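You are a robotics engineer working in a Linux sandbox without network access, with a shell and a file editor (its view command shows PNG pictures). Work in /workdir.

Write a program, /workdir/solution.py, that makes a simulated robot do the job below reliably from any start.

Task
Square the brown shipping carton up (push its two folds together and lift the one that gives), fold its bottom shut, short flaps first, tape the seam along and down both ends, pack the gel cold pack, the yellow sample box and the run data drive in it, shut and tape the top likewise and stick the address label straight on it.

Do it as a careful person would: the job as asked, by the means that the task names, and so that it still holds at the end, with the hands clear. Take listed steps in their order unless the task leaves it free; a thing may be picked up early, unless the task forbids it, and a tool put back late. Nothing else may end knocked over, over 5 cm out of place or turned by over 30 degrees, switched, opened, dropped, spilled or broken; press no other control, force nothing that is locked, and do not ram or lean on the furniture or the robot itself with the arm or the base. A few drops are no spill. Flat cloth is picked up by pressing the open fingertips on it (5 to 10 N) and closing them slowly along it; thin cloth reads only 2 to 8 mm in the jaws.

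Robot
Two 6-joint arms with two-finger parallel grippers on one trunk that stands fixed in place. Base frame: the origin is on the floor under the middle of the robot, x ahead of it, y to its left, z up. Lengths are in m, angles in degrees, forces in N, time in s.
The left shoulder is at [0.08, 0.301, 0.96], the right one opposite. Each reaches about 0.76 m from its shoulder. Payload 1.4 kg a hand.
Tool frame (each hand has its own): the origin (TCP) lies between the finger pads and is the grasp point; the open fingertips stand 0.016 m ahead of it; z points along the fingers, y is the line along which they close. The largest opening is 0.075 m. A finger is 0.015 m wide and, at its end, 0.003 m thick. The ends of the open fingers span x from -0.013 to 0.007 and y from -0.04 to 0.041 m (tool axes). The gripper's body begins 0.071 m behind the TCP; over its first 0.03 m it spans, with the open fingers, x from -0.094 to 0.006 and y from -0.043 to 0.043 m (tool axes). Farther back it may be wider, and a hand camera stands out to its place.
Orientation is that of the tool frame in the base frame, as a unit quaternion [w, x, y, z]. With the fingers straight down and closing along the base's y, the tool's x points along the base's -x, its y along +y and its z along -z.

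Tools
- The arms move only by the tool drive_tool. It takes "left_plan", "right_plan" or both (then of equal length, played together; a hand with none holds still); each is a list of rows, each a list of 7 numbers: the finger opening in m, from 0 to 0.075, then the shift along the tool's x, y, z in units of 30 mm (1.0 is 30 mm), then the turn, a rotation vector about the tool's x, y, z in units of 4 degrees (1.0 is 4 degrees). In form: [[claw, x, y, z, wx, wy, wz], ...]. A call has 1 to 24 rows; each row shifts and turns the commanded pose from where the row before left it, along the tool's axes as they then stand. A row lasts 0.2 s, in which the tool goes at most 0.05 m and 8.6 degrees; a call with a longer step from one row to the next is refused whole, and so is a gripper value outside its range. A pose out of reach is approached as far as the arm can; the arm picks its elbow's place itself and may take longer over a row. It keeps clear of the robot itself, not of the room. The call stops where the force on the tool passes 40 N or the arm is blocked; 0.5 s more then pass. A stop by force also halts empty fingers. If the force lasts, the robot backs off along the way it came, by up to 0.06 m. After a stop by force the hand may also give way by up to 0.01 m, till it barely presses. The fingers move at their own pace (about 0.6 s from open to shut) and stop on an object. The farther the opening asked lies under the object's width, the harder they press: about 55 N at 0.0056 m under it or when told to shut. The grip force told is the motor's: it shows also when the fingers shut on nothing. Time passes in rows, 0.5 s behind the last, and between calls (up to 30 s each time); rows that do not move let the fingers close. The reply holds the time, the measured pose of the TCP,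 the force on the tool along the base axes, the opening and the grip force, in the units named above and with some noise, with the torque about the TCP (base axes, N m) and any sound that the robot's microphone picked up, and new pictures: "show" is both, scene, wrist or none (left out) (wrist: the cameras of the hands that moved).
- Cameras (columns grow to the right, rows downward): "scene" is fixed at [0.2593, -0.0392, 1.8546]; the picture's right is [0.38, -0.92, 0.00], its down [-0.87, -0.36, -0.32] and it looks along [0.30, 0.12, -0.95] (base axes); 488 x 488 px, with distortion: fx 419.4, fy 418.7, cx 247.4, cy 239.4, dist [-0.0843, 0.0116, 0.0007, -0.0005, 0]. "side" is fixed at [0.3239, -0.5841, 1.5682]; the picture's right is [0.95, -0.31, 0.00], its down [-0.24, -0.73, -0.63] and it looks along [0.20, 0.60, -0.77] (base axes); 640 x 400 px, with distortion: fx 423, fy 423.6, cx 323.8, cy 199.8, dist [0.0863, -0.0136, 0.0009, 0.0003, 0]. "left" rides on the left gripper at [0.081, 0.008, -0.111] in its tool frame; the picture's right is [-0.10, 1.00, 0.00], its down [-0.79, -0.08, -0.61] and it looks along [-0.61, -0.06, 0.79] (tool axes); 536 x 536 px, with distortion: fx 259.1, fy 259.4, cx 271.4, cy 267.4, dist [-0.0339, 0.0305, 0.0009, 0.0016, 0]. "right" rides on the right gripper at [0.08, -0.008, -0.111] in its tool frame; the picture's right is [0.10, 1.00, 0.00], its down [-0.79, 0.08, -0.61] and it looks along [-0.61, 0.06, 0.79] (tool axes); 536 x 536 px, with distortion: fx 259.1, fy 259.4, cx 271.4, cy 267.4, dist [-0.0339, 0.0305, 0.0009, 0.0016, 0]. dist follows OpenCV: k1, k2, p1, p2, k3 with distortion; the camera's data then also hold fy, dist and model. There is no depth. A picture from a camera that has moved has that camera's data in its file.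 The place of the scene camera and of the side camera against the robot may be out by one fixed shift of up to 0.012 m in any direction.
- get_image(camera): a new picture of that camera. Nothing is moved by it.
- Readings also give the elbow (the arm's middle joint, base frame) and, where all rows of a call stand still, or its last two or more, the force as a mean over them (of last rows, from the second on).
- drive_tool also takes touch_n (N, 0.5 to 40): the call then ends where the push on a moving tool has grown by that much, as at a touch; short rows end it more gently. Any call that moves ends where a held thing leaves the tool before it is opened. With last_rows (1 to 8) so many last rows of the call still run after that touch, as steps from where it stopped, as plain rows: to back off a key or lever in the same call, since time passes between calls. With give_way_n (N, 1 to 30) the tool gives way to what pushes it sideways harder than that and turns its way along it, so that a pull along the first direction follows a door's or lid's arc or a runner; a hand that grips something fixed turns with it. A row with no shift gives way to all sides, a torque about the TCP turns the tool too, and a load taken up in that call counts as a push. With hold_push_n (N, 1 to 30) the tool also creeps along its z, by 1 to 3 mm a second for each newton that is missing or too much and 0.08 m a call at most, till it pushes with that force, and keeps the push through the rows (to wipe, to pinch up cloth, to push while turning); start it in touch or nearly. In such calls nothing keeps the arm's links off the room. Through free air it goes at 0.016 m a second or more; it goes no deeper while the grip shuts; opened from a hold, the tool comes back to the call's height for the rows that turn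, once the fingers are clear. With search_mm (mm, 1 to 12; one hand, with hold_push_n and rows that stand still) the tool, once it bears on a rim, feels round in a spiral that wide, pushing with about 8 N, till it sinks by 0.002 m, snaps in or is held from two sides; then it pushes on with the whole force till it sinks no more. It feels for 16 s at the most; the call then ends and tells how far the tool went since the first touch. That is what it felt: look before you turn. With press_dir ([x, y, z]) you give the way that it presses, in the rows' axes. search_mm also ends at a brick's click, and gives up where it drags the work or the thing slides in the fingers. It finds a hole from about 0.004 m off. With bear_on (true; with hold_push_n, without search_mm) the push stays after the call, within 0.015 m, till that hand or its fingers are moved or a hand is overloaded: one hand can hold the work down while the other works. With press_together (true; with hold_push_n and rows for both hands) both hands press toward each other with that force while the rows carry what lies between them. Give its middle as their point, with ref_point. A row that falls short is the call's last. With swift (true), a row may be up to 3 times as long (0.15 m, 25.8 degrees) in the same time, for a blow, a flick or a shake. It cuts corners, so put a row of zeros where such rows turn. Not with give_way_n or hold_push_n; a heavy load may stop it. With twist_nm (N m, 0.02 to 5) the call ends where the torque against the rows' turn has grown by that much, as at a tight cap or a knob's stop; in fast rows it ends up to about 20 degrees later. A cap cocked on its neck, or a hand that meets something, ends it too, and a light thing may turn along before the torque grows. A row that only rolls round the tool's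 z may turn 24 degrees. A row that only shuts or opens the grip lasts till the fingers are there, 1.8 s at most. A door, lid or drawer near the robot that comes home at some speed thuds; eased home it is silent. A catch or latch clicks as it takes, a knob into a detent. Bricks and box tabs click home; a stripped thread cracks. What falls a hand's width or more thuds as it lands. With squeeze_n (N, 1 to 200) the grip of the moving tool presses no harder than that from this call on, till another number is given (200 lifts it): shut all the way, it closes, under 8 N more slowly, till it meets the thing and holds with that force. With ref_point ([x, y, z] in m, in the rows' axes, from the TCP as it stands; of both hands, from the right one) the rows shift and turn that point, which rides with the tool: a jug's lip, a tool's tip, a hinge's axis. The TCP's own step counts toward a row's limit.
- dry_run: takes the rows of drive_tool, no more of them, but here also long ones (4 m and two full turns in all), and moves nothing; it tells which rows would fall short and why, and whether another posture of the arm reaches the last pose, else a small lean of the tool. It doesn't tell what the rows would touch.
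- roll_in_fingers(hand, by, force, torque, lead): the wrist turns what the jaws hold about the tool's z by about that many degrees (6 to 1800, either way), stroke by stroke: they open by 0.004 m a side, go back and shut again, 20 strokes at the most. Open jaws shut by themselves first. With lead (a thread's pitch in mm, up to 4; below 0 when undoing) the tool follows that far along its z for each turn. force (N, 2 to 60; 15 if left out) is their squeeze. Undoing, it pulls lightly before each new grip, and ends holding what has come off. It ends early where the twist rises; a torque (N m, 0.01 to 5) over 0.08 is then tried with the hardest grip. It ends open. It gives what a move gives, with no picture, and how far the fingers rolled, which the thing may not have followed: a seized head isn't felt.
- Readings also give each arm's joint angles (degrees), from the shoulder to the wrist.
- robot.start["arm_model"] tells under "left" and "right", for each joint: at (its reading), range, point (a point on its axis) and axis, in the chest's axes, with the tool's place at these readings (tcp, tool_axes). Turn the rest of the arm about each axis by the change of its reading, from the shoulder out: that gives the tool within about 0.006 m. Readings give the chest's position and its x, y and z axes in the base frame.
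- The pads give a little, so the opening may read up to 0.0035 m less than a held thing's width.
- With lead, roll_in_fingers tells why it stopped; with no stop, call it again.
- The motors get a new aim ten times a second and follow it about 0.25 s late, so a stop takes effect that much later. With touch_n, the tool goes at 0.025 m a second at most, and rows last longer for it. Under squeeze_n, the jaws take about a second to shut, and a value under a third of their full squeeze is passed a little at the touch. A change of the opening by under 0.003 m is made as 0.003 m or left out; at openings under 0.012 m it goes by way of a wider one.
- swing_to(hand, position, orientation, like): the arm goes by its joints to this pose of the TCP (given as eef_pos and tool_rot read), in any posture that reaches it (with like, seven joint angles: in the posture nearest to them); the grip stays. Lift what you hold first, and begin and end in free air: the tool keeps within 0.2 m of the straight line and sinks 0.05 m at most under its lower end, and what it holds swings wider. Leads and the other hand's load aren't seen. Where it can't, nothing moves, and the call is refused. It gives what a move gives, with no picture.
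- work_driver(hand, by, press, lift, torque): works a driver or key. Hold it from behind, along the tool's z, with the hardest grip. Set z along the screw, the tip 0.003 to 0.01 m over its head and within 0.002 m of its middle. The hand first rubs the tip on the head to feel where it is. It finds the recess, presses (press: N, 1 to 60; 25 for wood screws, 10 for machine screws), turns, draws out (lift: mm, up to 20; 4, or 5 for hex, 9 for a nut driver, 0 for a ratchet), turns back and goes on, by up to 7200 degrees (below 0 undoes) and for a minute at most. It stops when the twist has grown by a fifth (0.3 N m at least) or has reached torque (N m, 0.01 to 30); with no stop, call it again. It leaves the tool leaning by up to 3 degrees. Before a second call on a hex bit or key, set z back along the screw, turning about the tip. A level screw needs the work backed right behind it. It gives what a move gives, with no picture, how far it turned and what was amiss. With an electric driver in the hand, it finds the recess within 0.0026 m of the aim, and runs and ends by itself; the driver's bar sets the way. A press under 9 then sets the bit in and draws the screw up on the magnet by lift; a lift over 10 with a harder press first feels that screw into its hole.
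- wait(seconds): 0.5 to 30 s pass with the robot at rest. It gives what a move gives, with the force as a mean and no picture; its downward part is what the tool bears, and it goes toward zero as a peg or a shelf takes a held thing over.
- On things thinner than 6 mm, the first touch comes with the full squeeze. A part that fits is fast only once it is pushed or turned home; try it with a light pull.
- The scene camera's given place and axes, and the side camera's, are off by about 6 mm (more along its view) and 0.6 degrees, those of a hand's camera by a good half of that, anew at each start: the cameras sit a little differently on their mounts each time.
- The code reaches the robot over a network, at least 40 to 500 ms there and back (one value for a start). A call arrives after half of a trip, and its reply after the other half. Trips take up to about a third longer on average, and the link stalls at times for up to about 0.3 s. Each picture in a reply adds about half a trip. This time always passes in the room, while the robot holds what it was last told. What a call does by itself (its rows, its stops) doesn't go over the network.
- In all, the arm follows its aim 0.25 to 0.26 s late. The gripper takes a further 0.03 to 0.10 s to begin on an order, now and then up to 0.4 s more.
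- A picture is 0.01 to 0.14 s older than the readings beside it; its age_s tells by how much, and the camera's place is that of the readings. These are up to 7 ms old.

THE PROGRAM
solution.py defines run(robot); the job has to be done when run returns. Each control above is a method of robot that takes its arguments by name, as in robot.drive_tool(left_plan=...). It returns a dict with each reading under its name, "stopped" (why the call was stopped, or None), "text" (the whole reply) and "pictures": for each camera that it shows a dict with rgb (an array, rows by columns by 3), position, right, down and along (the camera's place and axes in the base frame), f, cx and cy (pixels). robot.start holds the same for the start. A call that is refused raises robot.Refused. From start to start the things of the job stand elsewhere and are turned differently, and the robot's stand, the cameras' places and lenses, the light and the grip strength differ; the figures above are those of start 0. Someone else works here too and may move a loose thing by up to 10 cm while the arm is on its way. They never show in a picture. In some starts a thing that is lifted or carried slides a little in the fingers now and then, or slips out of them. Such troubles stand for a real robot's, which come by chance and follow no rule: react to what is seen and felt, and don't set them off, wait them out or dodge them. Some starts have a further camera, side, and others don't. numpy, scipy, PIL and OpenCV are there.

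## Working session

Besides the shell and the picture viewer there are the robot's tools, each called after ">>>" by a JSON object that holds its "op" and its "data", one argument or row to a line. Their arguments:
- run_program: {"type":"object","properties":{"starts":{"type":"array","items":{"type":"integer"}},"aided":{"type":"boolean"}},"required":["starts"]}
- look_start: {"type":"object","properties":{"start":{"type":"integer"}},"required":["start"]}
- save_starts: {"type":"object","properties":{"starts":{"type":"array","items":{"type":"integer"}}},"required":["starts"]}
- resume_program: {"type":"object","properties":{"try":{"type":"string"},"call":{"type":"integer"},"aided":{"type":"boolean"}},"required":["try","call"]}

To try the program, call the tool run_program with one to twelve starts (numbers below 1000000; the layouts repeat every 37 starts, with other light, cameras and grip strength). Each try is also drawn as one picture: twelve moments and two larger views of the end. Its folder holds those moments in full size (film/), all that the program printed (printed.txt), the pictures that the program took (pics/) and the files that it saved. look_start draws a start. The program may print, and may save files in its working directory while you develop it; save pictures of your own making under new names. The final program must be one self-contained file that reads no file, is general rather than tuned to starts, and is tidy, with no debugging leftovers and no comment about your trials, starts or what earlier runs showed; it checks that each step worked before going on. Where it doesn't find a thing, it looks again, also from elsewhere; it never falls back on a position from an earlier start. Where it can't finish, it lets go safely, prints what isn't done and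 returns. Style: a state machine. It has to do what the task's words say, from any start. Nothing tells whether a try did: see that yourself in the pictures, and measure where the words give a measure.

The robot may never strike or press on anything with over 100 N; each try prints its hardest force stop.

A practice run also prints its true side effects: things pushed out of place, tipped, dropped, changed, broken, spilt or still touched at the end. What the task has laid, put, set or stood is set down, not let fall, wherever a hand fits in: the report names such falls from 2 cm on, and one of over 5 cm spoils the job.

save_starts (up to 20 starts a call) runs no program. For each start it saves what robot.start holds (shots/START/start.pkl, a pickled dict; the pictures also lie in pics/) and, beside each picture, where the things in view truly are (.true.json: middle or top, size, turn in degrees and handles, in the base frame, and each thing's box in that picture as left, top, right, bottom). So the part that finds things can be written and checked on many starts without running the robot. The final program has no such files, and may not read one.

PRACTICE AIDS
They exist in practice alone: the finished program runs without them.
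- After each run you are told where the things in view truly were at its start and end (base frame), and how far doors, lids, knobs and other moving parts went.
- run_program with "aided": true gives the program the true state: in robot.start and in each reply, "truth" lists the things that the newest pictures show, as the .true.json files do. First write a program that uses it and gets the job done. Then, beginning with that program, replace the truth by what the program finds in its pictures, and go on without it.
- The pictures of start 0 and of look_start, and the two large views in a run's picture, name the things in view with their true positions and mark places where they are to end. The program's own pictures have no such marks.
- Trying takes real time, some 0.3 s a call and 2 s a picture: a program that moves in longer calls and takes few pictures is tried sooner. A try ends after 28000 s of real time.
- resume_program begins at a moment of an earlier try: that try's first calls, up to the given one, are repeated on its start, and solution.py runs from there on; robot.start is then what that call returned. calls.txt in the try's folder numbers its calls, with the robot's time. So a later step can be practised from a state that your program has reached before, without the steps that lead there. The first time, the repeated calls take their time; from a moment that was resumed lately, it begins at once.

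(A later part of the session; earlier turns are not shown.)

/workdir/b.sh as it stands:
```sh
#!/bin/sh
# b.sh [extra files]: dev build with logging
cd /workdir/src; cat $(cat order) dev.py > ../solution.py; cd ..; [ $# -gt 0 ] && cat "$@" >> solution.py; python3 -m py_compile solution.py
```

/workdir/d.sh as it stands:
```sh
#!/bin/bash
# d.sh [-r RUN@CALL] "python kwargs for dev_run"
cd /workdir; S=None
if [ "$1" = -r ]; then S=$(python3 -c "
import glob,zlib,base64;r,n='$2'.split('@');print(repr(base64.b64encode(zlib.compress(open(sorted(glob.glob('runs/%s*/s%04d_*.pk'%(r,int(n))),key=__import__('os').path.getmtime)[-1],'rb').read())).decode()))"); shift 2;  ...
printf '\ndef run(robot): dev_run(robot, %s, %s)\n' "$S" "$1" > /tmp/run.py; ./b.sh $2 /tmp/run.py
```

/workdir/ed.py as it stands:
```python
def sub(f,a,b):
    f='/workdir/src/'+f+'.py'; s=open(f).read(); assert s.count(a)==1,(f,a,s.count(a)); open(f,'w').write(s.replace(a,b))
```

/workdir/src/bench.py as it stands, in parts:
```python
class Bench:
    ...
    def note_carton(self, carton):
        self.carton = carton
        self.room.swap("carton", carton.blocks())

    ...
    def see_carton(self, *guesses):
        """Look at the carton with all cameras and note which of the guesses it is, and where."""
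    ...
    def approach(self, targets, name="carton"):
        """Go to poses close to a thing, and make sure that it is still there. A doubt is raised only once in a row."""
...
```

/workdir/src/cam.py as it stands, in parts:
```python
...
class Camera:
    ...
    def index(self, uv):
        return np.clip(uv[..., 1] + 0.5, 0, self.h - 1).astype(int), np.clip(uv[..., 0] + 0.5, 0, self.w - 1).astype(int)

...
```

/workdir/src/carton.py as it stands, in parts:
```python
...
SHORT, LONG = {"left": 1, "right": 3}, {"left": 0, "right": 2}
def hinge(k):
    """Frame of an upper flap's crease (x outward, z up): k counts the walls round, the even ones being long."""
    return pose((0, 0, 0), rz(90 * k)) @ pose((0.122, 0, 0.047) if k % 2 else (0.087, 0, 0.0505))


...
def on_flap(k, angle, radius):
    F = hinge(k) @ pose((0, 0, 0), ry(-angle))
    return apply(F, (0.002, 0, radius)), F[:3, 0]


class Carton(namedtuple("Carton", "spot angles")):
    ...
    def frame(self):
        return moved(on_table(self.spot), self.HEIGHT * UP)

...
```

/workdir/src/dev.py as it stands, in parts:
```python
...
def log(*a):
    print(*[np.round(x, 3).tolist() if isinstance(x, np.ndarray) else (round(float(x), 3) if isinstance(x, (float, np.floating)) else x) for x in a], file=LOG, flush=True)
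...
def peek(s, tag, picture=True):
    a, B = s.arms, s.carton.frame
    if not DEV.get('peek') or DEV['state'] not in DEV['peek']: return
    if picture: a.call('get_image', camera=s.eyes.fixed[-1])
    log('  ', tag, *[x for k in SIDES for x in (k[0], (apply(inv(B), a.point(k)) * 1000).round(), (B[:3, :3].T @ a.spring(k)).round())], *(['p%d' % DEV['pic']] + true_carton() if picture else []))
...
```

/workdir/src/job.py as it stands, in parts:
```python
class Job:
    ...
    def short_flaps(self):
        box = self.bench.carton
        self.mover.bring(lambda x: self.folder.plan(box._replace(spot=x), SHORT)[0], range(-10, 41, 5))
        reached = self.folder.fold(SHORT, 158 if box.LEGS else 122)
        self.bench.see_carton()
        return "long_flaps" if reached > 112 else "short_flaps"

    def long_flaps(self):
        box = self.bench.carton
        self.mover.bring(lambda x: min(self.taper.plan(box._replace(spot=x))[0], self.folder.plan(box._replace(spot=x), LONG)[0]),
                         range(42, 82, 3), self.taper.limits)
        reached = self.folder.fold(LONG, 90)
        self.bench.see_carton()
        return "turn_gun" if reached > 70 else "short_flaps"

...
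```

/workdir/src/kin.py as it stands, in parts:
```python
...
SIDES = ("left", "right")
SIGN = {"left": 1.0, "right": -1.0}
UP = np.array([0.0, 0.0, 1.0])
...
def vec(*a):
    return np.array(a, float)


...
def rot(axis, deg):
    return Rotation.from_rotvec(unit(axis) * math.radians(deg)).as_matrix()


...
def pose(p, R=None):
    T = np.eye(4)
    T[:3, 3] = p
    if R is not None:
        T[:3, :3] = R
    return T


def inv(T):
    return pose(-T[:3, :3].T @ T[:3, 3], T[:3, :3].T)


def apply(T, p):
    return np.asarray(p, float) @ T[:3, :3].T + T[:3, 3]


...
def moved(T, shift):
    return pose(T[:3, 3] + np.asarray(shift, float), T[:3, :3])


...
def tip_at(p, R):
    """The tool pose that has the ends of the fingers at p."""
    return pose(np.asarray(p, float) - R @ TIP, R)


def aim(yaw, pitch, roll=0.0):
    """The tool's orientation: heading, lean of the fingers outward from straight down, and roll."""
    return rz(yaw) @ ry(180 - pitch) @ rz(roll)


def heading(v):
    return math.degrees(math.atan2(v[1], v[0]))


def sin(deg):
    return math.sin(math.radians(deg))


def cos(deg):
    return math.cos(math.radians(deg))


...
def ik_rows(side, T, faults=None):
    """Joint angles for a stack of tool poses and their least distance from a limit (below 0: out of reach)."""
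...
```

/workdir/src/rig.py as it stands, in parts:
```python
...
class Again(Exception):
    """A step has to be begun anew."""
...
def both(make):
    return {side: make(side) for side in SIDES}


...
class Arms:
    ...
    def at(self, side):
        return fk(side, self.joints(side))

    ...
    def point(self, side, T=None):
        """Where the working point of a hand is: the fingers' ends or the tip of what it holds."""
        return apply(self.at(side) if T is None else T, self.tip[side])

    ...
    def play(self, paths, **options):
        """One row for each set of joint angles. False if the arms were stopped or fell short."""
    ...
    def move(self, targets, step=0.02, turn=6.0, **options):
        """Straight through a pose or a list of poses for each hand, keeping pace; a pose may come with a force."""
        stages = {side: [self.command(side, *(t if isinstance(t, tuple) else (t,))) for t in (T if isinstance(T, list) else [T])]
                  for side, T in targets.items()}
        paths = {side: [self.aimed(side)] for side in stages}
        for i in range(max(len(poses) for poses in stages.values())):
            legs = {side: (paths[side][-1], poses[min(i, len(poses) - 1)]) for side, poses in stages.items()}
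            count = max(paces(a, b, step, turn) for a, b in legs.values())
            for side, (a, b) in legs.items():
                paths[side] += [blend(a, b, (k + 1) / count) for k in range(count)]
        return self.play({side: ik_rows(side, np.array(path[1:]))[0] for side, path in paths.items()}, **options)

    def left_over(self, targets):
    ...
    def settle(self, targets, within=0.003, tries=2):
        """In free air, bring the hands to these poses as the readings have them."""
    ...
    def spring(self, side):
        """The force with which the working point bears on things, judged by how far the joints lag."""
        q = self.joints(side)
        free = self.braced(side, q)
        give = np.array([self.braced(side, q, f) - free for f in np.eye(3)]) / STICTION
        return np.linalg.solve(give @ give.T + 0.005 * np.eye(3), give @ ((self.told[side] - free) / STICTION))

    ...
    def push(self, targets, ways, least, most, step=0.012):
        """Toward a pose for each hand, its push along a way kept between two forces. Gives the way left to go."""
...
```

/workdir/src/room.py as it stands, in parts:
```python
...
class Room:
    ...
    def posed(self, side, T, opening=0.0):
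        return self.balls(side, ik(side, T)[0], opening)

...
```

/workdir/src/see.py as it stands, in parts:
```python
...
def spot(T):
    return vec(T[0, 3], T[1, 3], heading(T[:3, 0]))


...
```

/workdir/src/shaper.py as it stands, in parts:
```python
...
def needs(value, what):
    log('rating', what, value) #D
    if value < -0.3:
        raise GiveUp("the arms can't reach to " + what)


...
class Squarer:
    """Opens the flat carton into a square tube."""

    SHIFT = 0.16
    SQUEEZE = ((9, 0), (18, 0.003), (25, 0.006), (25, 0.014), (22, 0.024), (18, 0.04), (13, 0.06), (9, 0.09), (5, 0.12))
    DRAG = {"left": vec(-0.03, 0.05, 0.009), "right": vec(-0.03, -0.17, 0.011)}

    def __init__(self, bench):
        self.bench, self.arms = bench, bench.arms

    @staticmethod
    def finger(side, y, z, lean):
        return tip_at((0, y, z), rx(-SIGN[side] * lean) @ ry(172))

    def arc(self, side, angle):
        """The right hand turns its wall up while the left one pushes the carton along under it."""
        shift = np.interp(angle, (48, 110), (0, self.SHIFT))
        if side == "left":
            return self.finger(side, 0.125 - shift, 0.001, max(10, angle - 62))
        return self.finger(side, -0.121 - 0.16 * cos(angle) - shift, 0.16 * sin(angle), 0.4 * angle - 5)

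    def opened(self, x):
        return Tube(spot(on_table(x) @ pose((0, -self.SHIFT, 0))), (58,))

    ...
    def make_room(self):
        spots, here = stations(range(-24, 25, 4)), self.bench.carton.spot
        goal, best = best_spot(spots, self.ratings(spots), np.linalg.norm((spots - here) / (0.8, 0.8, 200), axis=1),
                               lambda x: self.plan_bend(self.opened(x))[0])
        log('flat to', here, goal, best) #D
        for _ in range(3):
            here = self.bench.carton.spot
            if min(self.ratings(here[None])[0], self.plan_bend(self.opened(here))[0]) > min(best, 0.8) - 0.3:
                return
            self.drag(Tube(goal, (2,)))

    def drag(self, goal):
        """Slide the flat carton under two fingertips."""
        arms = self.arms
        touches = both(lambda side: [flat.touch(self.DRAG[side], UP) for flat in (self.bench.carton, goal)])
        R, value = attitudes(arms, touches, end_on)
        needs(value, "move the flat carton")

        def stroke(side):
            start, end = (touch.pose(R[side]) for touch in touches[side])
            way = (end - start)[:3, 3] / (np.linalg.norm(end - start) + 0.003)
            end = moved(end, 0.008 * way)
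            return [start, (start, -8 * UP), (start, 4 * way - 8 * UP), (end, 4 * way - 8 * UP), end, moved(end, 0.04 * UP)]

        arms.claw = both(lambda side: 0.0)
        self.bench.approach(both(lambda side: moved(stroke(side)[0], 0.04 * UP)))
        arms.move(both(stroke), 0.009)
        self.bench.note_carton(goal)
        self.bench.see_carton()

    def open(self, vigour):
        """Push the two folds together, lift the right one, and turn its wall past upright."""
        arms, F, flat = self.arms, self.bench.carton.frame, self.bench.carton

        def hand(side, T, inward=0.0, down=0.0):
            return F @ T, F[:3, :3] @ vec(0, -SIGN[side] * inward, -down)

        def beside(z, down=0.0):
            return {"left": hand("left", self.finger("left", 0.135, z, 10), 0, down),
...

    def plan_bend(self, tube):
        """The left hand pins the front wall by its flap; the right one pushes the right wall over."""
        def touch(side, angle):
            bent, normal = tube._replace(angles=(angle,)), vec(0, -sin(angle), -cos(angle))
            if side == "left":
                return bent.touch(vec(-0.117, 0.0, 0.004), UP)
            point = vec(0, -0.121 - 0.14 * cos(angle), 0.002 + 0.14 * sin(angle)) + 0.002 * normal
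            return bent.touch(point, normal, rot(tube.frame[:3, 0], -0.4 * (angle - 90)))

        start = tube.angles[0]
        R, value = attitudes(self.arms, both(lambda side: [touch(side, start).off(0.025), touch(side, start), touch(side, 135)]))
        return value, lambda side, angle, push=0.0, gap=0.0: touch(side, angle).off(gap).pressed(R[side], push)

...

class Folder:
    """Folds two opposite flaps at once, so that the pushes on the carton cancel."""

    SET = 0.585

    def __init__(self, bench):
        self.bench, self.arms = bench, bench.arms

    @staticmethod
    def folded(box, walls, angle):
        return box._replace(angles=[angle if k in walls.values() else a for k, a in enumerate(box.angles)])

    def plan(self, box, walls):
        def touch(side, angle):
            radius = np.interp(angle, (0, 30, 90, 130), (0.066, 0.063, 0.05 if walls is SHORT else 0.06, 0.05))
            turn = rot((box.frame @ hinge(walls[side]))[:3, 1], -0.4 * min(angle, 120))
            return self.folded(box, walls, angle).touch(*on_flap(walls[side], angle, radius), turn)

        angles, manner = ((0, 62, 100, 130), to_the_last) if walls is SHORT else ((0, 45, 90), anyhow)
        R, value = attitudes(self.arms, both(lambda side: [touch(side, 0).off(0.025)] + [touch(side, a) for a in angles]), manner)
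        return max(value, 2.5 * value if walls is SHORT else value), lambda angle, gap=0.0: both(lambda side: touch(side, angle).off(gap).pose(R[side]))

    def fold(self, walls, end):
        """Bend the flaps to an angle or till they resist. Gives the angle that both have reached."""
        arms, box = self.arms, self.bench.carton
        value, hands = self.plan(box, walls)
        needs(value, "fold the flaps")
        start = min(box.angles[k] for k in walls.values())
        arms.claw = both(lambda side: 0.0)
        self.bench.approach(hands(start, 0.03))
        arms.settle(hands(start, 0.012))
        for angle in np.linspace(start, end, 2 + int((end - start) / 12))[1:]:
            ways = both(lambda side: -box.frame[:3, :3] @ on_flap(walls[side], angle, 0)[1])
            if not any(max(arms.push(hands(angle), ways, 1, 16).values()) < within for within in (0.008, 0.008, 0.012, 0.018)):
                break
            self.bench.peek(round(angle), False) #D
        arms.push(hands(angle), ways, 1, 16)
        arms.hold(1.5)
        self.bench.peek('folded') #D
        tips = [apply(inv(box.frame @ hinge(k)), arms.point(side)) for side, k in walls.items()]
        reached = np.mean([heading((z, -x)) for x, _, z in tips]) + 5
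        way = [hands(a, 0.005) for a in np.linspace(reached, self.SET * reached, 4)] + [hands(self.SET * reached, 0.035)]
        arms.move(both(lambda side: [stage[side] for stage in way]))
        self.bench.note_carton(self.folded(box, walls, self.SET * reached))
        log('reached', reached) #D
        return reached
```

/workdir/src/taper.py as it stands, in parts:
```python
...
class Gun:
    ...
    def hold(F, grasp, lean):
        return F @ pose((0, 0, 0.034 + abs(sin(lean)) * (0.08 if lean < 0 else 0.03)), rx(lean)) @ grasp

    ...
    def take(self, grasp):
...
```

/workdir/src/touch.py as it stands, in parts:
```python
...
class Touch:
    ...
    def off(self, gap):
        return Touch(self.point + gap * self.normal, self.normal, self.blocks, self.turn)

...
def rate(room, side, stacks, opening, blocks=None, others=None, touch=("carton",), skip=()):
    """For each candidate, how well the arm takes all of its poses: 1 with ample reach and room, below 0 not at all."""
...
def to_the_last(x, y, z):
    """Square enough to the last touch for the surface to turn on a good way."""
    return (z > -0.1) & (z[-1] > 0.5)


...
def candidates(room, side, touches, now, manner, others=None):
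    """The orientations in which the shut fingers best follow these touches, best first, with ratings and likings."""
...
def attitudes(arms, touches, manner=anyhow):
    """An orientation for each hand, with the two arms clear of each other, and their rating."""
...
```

View /workdir/v/a.png

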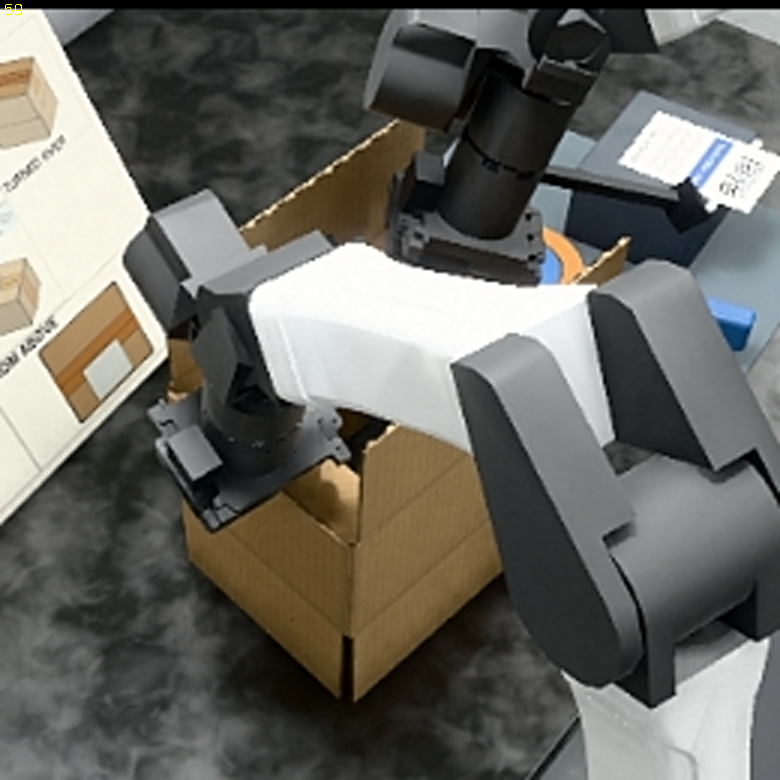

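```bash
cd /workdir && ./p <<'EOF'
from ed import sub
sub('touch','''    """Square enough to the last touch for the surface to turn on a good way."""
    return (z > -0.1) & (z[-1] > 0.5)''','''    """At the last touch the slanting backs of the fingers are still clear of the surface."""
    return (z > -0.1) & (z[-1] > np.maximum(-x[-1], 0) + 0.22)''')
sub('shaper','''0.125 - shift, 0.001, max''','''0.123 - shift, 0.008, max''')
sub('shaper','''        for _ in range(3):
            here = self.bench.carton.spot
            if min(self.ratings(here[None])[0], self.plan_bend(self.opened(here))[0]) > min(best, 0.8) - 0.3:''','''        for slack in (0.3, 0.55, 0.7):
            here = self.bench.carton.spot
            if min(self.ratings(here[None])[0], self.plan_bend(self.opened(here))[0]) > min(best, 0.8) - slack:''')
sub('shaper','''        arms = self.arms
        touches = both(lambda side: [flat.touch(self.DRAG[side], UP) for flat in (self.bench.carton, goal)])''','''        arms, carton = self.arms, self.bench.carton
        above = (0.03 + 0.172 * sin(carton.angles[0])) * UP
        touches = both(lambda side: [flat.touch(self.DRAG[side], UP) for flat in (goal._replace(spot=carton.spot), goal)])''')
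sub('shaper','end = moved(end, 0.008 * way)','end = moved(end, 0.003 * way)')
sub('shaper','end, moved(end, 0.04 * UP)]','end, moved(end, above)]')
sub('shaper','moved(stroke(side)[0], 0.04 * UP)','moved(stroke(side)[0], above)')
s=open('src/shaper.py').read()
a=s.index('    def open(self, vigour):'); b=s.index('    def plan_bend')
s=s[:a]+'''    def hand(self, side, T, inward=0.0, down=0.0):
        F = self.bench.carton.frame
        return F @ T, F[:3, :3] @ vec(0, -SIGN[side] * inward, -down)

    def open(self, vigour):
        """Push the two folds together and lift the right one; if it gives, turn its wall on past upright."""
        arms, flat = self.arms, self.bench.carton
        gape = max(0.0, 0.172 * sin(flat.angles[0]) - 0.013)

        def at_folds(z, force=0.0, gap=0.0, rise=0.0):
            y = -0.123 - math.sqrt(0.17 ** 2 - (z + 0.006) ** 2)
            down = (0, 0) if rise else (3 + 3 * (not gap), -0.5 if z else 2.5)
            return {"left": self.hand("left", self.finger("left", 0.123 + gap, rise, 10), 0.9 * force, down[0]),
                    "right": self.hand("right", self.finger("right", y - gap, z + rise, 200 * z - 5), force, down[1])}

        arms.claw = both(lambda side: 0.0)
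        self.bench.approach({side: T for side, (T, _) in at_folds(gape, 0, 0.008, 0.08).items()})
        arms.settle({side: T for side, (T, _) in at_folds(gape, 0, 0.008, 0.03).items()})
        arms.move(at_folds(gape, 0, 0.012), 0.006)
        for force, z in self.SQUEEZE:
            z += gape * (1 - z / 0.12)
            arms.move(at_folds(z, vigour * min(force, 1 / (z + 0.015))), 0.01, 2)
            self.bench.peek((force, z), False) #D
        if np.linalg.norm(arms.point("left") - arms.point("right")) < 0.4:
            self.turn_up()
        else:
            arms.move(both(lambda side: [at_folds(*stage)[side] for stage in ((0.05,), (0.005,), (0, 0, 0.012, 0.01), (0, 0, 0.012, 0.08))]), 0.01)
        return self.bench.see_carton(self.opened(flat.spot), flat, flat._replace(angles=(25,)))

    def turn_up(self):
        arms, flat = self.arms, self.bench.carton
        arms.move({"left": self.hand("left", self.arc("left", 0), 2)}, 0.004)
        for angle in (55, 70, 85, 100, 110, 122):
            arms.move(both(lambda side: self.hand(side, self.arc(side, angle), 2.5)), 0.01, 4)
            self.bench.peek(angle, angle in (70, 122)) #D
            if np.linalg.norm(arms.spring("left")) > 18:
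                break
        shift = 0.123 - self.arms.point("left", self.arc("left", angle))[1]
        back = [self.finger("right", -0.13 - 0.15 * cos(a) - shift, 0.15 * sin(a), 0.4 * angle - 5) for a in np.linspace(angle - 15, 50, 4)]
        arms.move({"right": [flat.frame @ T for T in (*back, self.finger("right", -0.27 - shift, 0.19, 30))]}, 0.012)
        arms.move({"left": [flat.frame @ moved(self.arc("left", angle), (0, 0.035, 0.015)), flat.frame @ self.finger("left", 0.19 - shift, 0.12, 30)]})
        self.bench.note_carton(self.opened(flat.spot))

'''+s[b:]
a=s.index('class Folder:')
s=s[:a]+'''class Folder:
    """Folds two opposite flaps at once, so that the pushes on the carton cancel. Angles come as (left, right)."""

    TUCK = 58

    def __init__(self, bench):
        self.bench, self.arms = bench, bench.arms

    @staticmethod
    def sprung(angle):
        """Where a flap comes to rest after it has been bent so far."""
        return np.maximum(0.72 * angle - 18, 0)

    @staticmethod
    def folded(box, walls, angles):
        bent = dict(zip(walls.values(), np.broadcast_to(angles, len(walls))))
        return box._replace(angles=[bent.get(k, angle) for k, angle in enumerate(box.angles)])

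    def touch(self, box, walls, side, angle):
        radius = np.interp(angle, (0, 30, 90, 130), (0.066, 0.063, 0.05 if walls is SHORT else 0.06, 0.05))
        turn = rot((box.frame @ hinge(walls[side]))[:3, 1], -0.4 * min(angle, 135))
        return self.folded(box, walls, angle).touch(*on_flap(walls[side], angle, radius), turn)

    def plan(self, box, walls):
        angles, manner = ((0, 62, 100, 150), to_the_last) if walls is SHORT else ((0, 45, 90), anyhow)
        touches = both(lambda side: [self.touch(box, walls, side, angle) for angle in angles])
        R, value = attitudes(self.arms, both(lambda side: [touches[side][0].off(0.025), *touches[side]]), manner)

        def hands(angles, gap=0.0):
            return {side: self.touch(box, walls, side, angle).off(gap).pose(R[side]) for side, angle in zip(SIDES, angles)}

        return max(value, 3 * value if walls is SHORT else value), hands

    def bend(self, walls, hands, ends):
        """Bend flaps to their angles or till they resist, and let them spring back. Gives the angles reached."""
        arms, box = self.arms, self.bench.carton
        starts = np.take(box.angles, list(walls.values()))
        arms.settle(hands(starts, 0.012))
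        for angles in np.linspace(starts, ends, 2 + int(np.max(ends - starts) / 12))[1:]:
            ways = {side: -box.frame[:3, :3] @ on_flap(walls[side], angle, 0)[1] for side, angle in zip(walls, angles)}
            if not any(max(arms.push(hands(angles), ways, 1, 16).values()) < within for within in (0.008, 0.008, 0.012, 0.018)):
                break
            self.bench.peek(angles.round(), False) #D
        arms.push(hands(angles), ways, 1, 16)
        arms.hold(1.5)
        self.bench.peek('folded') #D
        tips = [apply(inv(box.frame @ hinge(k)), arms.point(side)) for side, k in walls.items()]
        reached = np.array([heading((z, -x)) + 3 for x, _, z in tips])
        way = [hands(a, 0.005) for a in np.linspace(reached, self.sprung(reached), 4)] + [hands(self.sprung(reached), 0.035)]
        arms.move({side: [stage[side] for stage in way] for side in walls})
        self.bench.note_carton(self.folded(box, walls, self.sprung(reached)))
        log('reached', reached) #D
        return reached

    def fold(self, walls, ends):
        box = self.bench.carton
        value, hands = self.plan(box, walls)
        needs(value, "fold the flaps")
        self.arms.claw = both(lambda side: 0.0)
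        self.bench.approach(hands(np.take(box.angles, list(walls.values())), 0.03))
        return self.bend(walls, hands, ends)

    def plan_tuck(self, box):
        """Rating, the left hand's pose on the goods, and the right hand's pose for an angle of its long flap."""
        room, walls = self.bench.room, {"right": LONG["right"]}
        pitches = vec(8, 0, 16, -8, 24, -16)
        pins = np.array([box.frame @ tip_at((0.034, 0.004 - pitch / 1200, -0.004), aim(-90, pitch)) for pitch in pitches])
        ratings = rate(room, "left", [pins, pose(0.15 * UP) @ pins], 0.0, skip=("carton",)) - np.arange(len(pins)) / 50
        pin, aside = pins[ratings.argmax()], box._replace(spot=spot(box.frame @ pose((0, -0.03, 0))))
        touches = [self.touch(aside, walls, "right", angle) for angle in (0, self.TUCK)]
        R, value, _ = candidates(room, "right", [touches[0].off(0.025), *touches], self.arms.at("right")[:3, :3], anyhow, [room.posed("left", pin)] * 3)

        def hands(angles, gap=0.0):
            return {"right": self.touch(aside, walls, "right", angles[0]).off(gap).pose(R[0])}

        return min(ratings.max(), value[0]), pin, hands

    def tuck(self):
        """The goods keep the left short flap from being creased enough, and it would bar the long ones. So the left
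        fingers stand on the goods and hold it down with their backs, while the right hand starts a long flap over it."""
        arms, (value, pin, hands) = self.arms, self.plan_tuck(self.bench.carton)
        needs(value, "start the long flap")
        arms.claw = both(lambda side: 0.0)
        self.bench.approach({"left": moved(pin, 0.15 * UP), **hands([0], 0.03)})
        arms.settle({"left": moved(pin, 0.085 * UP)})
        arms.move({"left": [pin, (pin, -18 * UP)]}, 0.01)
        self.bench.peek('pinned') #D
        reached = self.bend({"right": LONG["right"]}, hands, [self.TUCK])
        arms.move({"left": [pin, moved(pin, 0.15 * UP)]}, 0.015)
        return reached[0]
'''
open('src/shaper.py','w').write(s)
sub('rig','''        return self.play({side: ik_rows(side, np.array(path[1:]))[0] for side, path in paths.items()}, **options)
''','''        arrived = self.play({side: ik_rows(side, np.array(path[1:]))[0] for side, path in paths.items()}, **options)
        if not arrived and any(words in self.reply["text"] for words in ("passed its limit", "was blocked")):
            raise Again("a hand met something hard")
        return arrived
''')
EOF
cat old/x2.py; cat old/e21.py | cut -c1-220; sed -n 99,108p src/kin.py
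```

```text
TABLE = 0.74
def pick(g, name, side='left'):
    t = g.T[name]; c = np.array(t['centre']); size = t['size']; g.room.drop(name)
    opts = np.array([(p, tl, r) for p in range(-60, 61, 10) for tl in (0, 5, -5, 10, -10, 15, -15) for r in (0, 180)], float)
    R = np.array([rz(t['yaw']) @ rx(tl) @ aim(0, p, r) for p, tl, r in opts])
    low = (np.array([(x, y, 0.016) for x in (-0.013, 0.007) for y in (-0.04, 0.04)]) @ R.transpose(0, 2, 1))[..., 2].min(1)
    P = np.tile(c, (len(R), 1)); P[:, 2] = np.maximum(c[2] + 0.004, c[2] - size[2] / 2 + 0.004 - low)
    v = rate(g.room, side, [poses(P + 0.02 * UP, R), poses(P + 0.07 * UP, R)], 0.075, None, [g.balls(other_side(side))] * 2)
    i = np.argmax(np.minimum(v, 0.4) * 3 - np.abs(opts[:, 0]) / 80 - np.abs(opts[:, 1]) / 20 + 0.02 * np.einsum('nij,ij->n', R, g.told[side][:3, :3])); T = pose(P[i], R[i]); log('pick', name, opts[i], float(v[i]))
    g.room.put(name, pose(c, rz(t['yaw'])), size); g.claw[side] = 0.075
    g.go({side: moved(T, 0.07 * UP)}); g.settle({side: moved(T, 0.05 * UP)}); g.pic(side); g.move({side: T}, step=0.012); g.room.drop(name)
    g.grip(side, 0, squeeze_n=12); g.hold(0.5); log('width', g.width(side), g.reply[side + '_finger_force'])
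    I = inv(T) @ pose(c, rz(t['yaw']) @ rx(opts[i, 1]))
    g.carry(side, [(*apply(I, (x, 0, 0)), 0.03) for x in (-0.035, 0, 0.035)], 1.0); g.move({side: moved(T, 0.07 * UP)}, step=0.012); g.pic(side); log('up', g.width(side), g.T[name]['centre'], g.T[name]['tilt'], g.at(side)[:3, 3])
    return I, P[i, 2] - (c[2] - size[2] / 2)
def place(g, name, B, I, height, across, floor, side='left'):
    opts = np.array([(h, p, tl, p2, tl2) for h in (90, -90) for p in range(-15, 16, 5) for tl in range(-12, 13, 4) for p2 in range(-30, 31, 15) for tl2 in (-15, 0, 15)], float)
    ori = lambda h, p, tl: B[:3, :3] @ rz(h) @ rx(tl) @ aim(0, p)
    end = vec(*apply(B, (across, 0, 0))[:2], TABLE + 0.007 + floor + height); top = vec(*apply(B, (across / 2, 0, 0))[:2], TABLE + 0.25)
    S = [poses(end + (top - end) * t, np.array([ori(h, p + p2 * t * t, tl + tl2 * t * t) for h, p, tl, p2, tl2 in opts])) for t in (1, 0.75, 0.5, 0.25, 0)]
    room = Room(); room.swap('carton', carton_blocks(B, legs=0)); v = rate(room, side, S, 0.066, None, [g.balls(other_side(side))] * 5, touch=())
    level = np.degrees(np.arccos(np.clip((S[-1] @ I)[:, 2, 2], -1, 1))); i = np.argmax(np.minimum(v, 0.6) - level / 60 - np.abs(opts[:, 3:]).sum(1) / 500); log('place', opts[i], float(v[i]), level[i])
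    def show(tag): g.pic(side, 'scene'); t = g.T[name]; log(tag, '#%d' % g.n, apply(inv(B), t['centre']), t['tilt'], t['foot_top_z'], apply(inv(B), g.at(side)[:3, 3]), g.spring(side)[0].round(), g.width(side), apply(inv(B), g.T['inside']['top']))
    g.room.swap('carton', carton_blocks(B, legs=0)); g.go({side: S[0][i]}); g.settle({side: S[0][i]}); show('over')
    g.move({side: [s[i] for s in S[1:4]]}, step=0.015); show('in')
    g.move({side: [S[4][i], (S[4][i], -2 * UP)]}, step=0.008); show('down')
    g.carry(side); g.move({side: g.at(side)}); g.grip(side, 0.068, squeeze_n=200); show('open')
    g.move({side: [s[i] for s in S[3::-1]]}); show('out')
def fold(g, B, K, rest, start, end, legs, limit=16):
    def bl(a):
        fl = [rest] * 4
        for k in SIDES: fl[K[k]] = a
        return carton_blocks(B, fl, legs)
    P = lambda k, a: on_flap(B, K[k], a, np.interp(a, [0, 30, 90, 130], [0.064, 0.062, 0.058, 0.05]), 0, bl(a), 0.3 * min(a, 120))
    R = g.att(both(lambda k: [P(k, start).off(0.025)] + [P(k, a) for a in np.linspace(start, min(end, 125), 3)]))
    g.room.swap('carton', bl(start)); g.claw = both(lambda k: 0.0)
    g.go(both(lambda k: P(k, start).off(0.025).pose(R[k]))); g.settle(both(lambda k: P(k, start).off(0.012).pose(R[k])))
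    for a in range(start + 15, end + 1, 15):
        for i in range(3):
            e = g.push(both(lambda k: P(k, a).pose(R[k])), both(lambda k: -P(k, a).normal), 0, limit)
            g.pic('scene'); log(a, *[x for k in SIDES for x in (e[k], (B[:3, :3].T @ g.spring(k)[0]).round())], [g.T[n + (' bottom' if legs else ' top') + ' flap']['now'] for n in ('left', 'right', 'front', 'back')], apply(inv(B), g.T['inside']['top'])[:2])
            if max(e.values()) < 0.008: break
    g.pic('side')
    g.move(both(lambda k: [P(k, a).off(0.005).pose(R[k]) for a in np.linspace(end, 0.55 * end, 4)] + [P(k, 0.55 * end).off(0.035).pose(R[k])])); g.pic('scene', 'side'); g.box('free')

def pinch(h,dip,flip): return pose((-0.047,-0.028*np.clip(h/50,-1,1),0),aim(h,90-dip,90*flip))
def run(robot):
    g = Rig(robot); g.furnish(); B = g.B(); g.room.swap('carton', carton_blocks(B, [90] * 4))
    def show(tag):
        g.pic('right', 'scene'); t = g.T['address label']; log(tag, '#%d' % g.n, t['centre'], t['yaw'], t['tilt'], t['size'], t.get('foot_top_z'), g.at('right')[:3, 3], g.width('right'), g.spring('right')[0].round())
    t = g.T['address label']; L = pose(t['centre'], rz(t['yaw'] + 90)); G = pinch(-75, 22, -1); P = L @ G; back = -unit(P[:3, 2] * vec(1, 1, 0))
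    g.claw['right'] = 0.045; g.go(dict(right=moved(P, 0.05 * back))); g.settle(dict(right=moved(P, 0.04 * back))); show('pre')
    g.settle(dict(right=P)); show('in'); g.mark('pinch'); g.grip('right', 0, squeeze_n=30); g.hold(0.5); show('shut')
    for d, z in ((0.02, 0.01), (0.06, 0.02), (0.1, 0.04)):
        g.move(dict(right=moved(P, -d * L[:3, 0] + z * UP)), step=0.008); show(d)
    g.mark('held')
    for turn in (90, -90):
        Q = B @ pose((-0.045, 0, TOP), rz(turn)) @ G
        if ik('right', Q)[1] > 0: break
    g.go(dict(right=moved(Q, (0, 0, 0.08)))); show('over'); g.pic('side')
    for z in (0.045, 0.03, 0.015, 0.008):
        g.move(dict(right=moved(Q, (0, 0, z))), step=0.008); show(z)
    g.grip('right', 0.015); show('open'); back = -unit(Q[:3, 2] * vec(1, 1, 0))
    for d in (0.015, 0.035, 0.07):
        g.move(dict(right=moved(Q, 0.014 * UP + d * back)), step=0.008); show(d)
    g.pic('side'); g.box()
def tip_at(p, R):
    """The tool pose that has the ends of the fingers at p."""
    return pose(np.asarray(p, float) - R @ TIP, R)


def aim(yaw, pitch, roll=0.0):
    """The tool's orientation: heading, lean of the fingers outward from straight down, and roll."""
    return rz(yaw) @ ry(180 - pitch) @ rz(roll)
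```

```bash
cd /workdir && ./p <<'EOF'
from ed import sub
sub('shaper','''    SHIFT = 0.16
    SQUEEZE = ((9, 0), (18, 0.003), (25, 0.006), (25, 0.014), (22, 0.024), (18, 0.04), (13, 0.06), (9, 0.09), (5, 0.12))
''','''    SQUEEZE = ((9, 0), (18, 0.003), (25, 0.006), (25, 0.014), (22, 0.024), (18, 0.04), (13, 0.06), (9, 0.09), (5, 0.12))
''')
sub('shaper','''    def arc(self, side, angle):
        """The right hand turns its wall up while the left one pushes the carton along under it."""
        shift = np.interp(angle, (48, 110), (0, self.SHIFT))
        if side == "left":
            return self.finger(side, 0.123 - shift, 0.008, max(10, angle - 62))
        return self.finger(side, -0.121 - 0.16 * cos(angle) - shift,''','''    @staticmethod
    def shift(angle):
        return np.interp(angle, (48, 110), (0, 0.16))

    def arc(self, side, angle):
        """The right hand turns its wall up while the left one, just off the table, pushes the carton along under it."""
        if side == "left":
            return self.finger(side, 0.123 - self.shift(angle), 0.008, max(10, angle - 62))
        return self.finger(side, -0.121 - 0.16 * cos(angle) - self.shift(angle),''')
sub('shaper','-self.SHIFT, 0','-self.shift(122), 0')
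sub('shaper','''0.123 - self.arms.point("left", self.arc("left", angle))[1]''','self.shift(angle)')
sub('job','''        reached = self.folder.fold(SHORT, 158 if box.LEGS else 122)
        self.bench.see_carton()
        return "long_flaps" if reached > 112 else "short_flaps"''','''        ends = vec(158 if box.LEGS else 120, 158)
        reached = self.folder.fold(SHORT, ends)
        self.bench.see_carton()
        return "long_flaps" if (reached > ends - 8 - 5 * self.visits["short_flaps"]).all() else "short_flaps"''')
sub('job','self.folder.fold(LONG, 90)','self.folder.fold(LONG, vec(90, 90)).min()')
EOF
cat plan.py; ./d.sh "stop=('turn_over',), peek=('square','short_flaps','long_flaps','tape')"
```

```text
"""offline: all plans for a layout"""
exec(open('/workdir/lib.py').read())
import sys,time
from multiprocessing import Pool
L=pickle.load(open('/workdir/layouts.pkl','rb')); L[22]['leaflet']=vec(.565,.21,8); L[33]['leaflet']=vec(.625,.13,0); L[34]['leaflet']=vec(.62,.1,4)
def setup(i):
    class R: start=start(0)
    job=Job(R); b=job.bench; b.room.drop('unseen'); l=L[i]
    for n in l:
        if n!='flat carton': b.note(n,on_table(l[n]))
    b.note('tool board',b.places['address label']); b.note('goods board',b.places['yellow sample box']); b.brink=on_table((l['address label'][0]-.18,0,0)); b.note_carton(Tube(np.array(l['flat carton']),(2,)))
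    return job
def one(i):
    global log
    o=[]; job=setup(i); b=job.bench; t0=time.time(); f=lambda x:'%.2f %.2f %d'%tuple(x)
    def log(*a):
        if a[0] in('station','park'): o.append('%s(%s)=%.1f'%(a[0][0],f(a[1]),a[2]))
        if a[0]=='flat to': o.append('F(%s)=%.1f'%(f(a[2]-a[1]),a[3]))
    def convey(grips,goal,push,lift=0,land=0): o.append('%s%.1f'%('S' if abs(grips['left'][1][1])>.5 else 'L' if abs(grips['left'][1][0])>.5 else 'D',job.mover.plan(grips,goal,lift,land)[0]))
    def fold(w,e): b.note_carton(job.folder.folded(b.carton,w,e*.585)); o.append('|'); return e
    job.mover.convey=convey; b.see_carton=lambda *g:b.carton; job.folder.fold=fold
    job.squarer.make_room(); b.note_carton(job.squarer.opened(b.carton.spot)._replace(angles=(90,))); job.stand_up(); job.short_flaps(); job.long_flaps()
    o.append('g%.1f'%job.gun.ratings(b.places['tape gun'][None],NATURAL).max()); job.gun.find_park(); b.note('tape gun',job.gun.park); b.note_carton(b.carton._replace(angles=(90,)*4))
    job.turn_over(); job.short_flaps(); job.long_flaps()
    return '%d '%i+' '.join(o).replace('0.','.').replace('1.0','1')+' %ds'%(time.time()-t0)
if __name__=='__main__':
    with Pool(2) as p:
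        for r in p.imap(one,[int(a) for a in sys.argv[1:]] or range(37)): print(r,flush=True)
```

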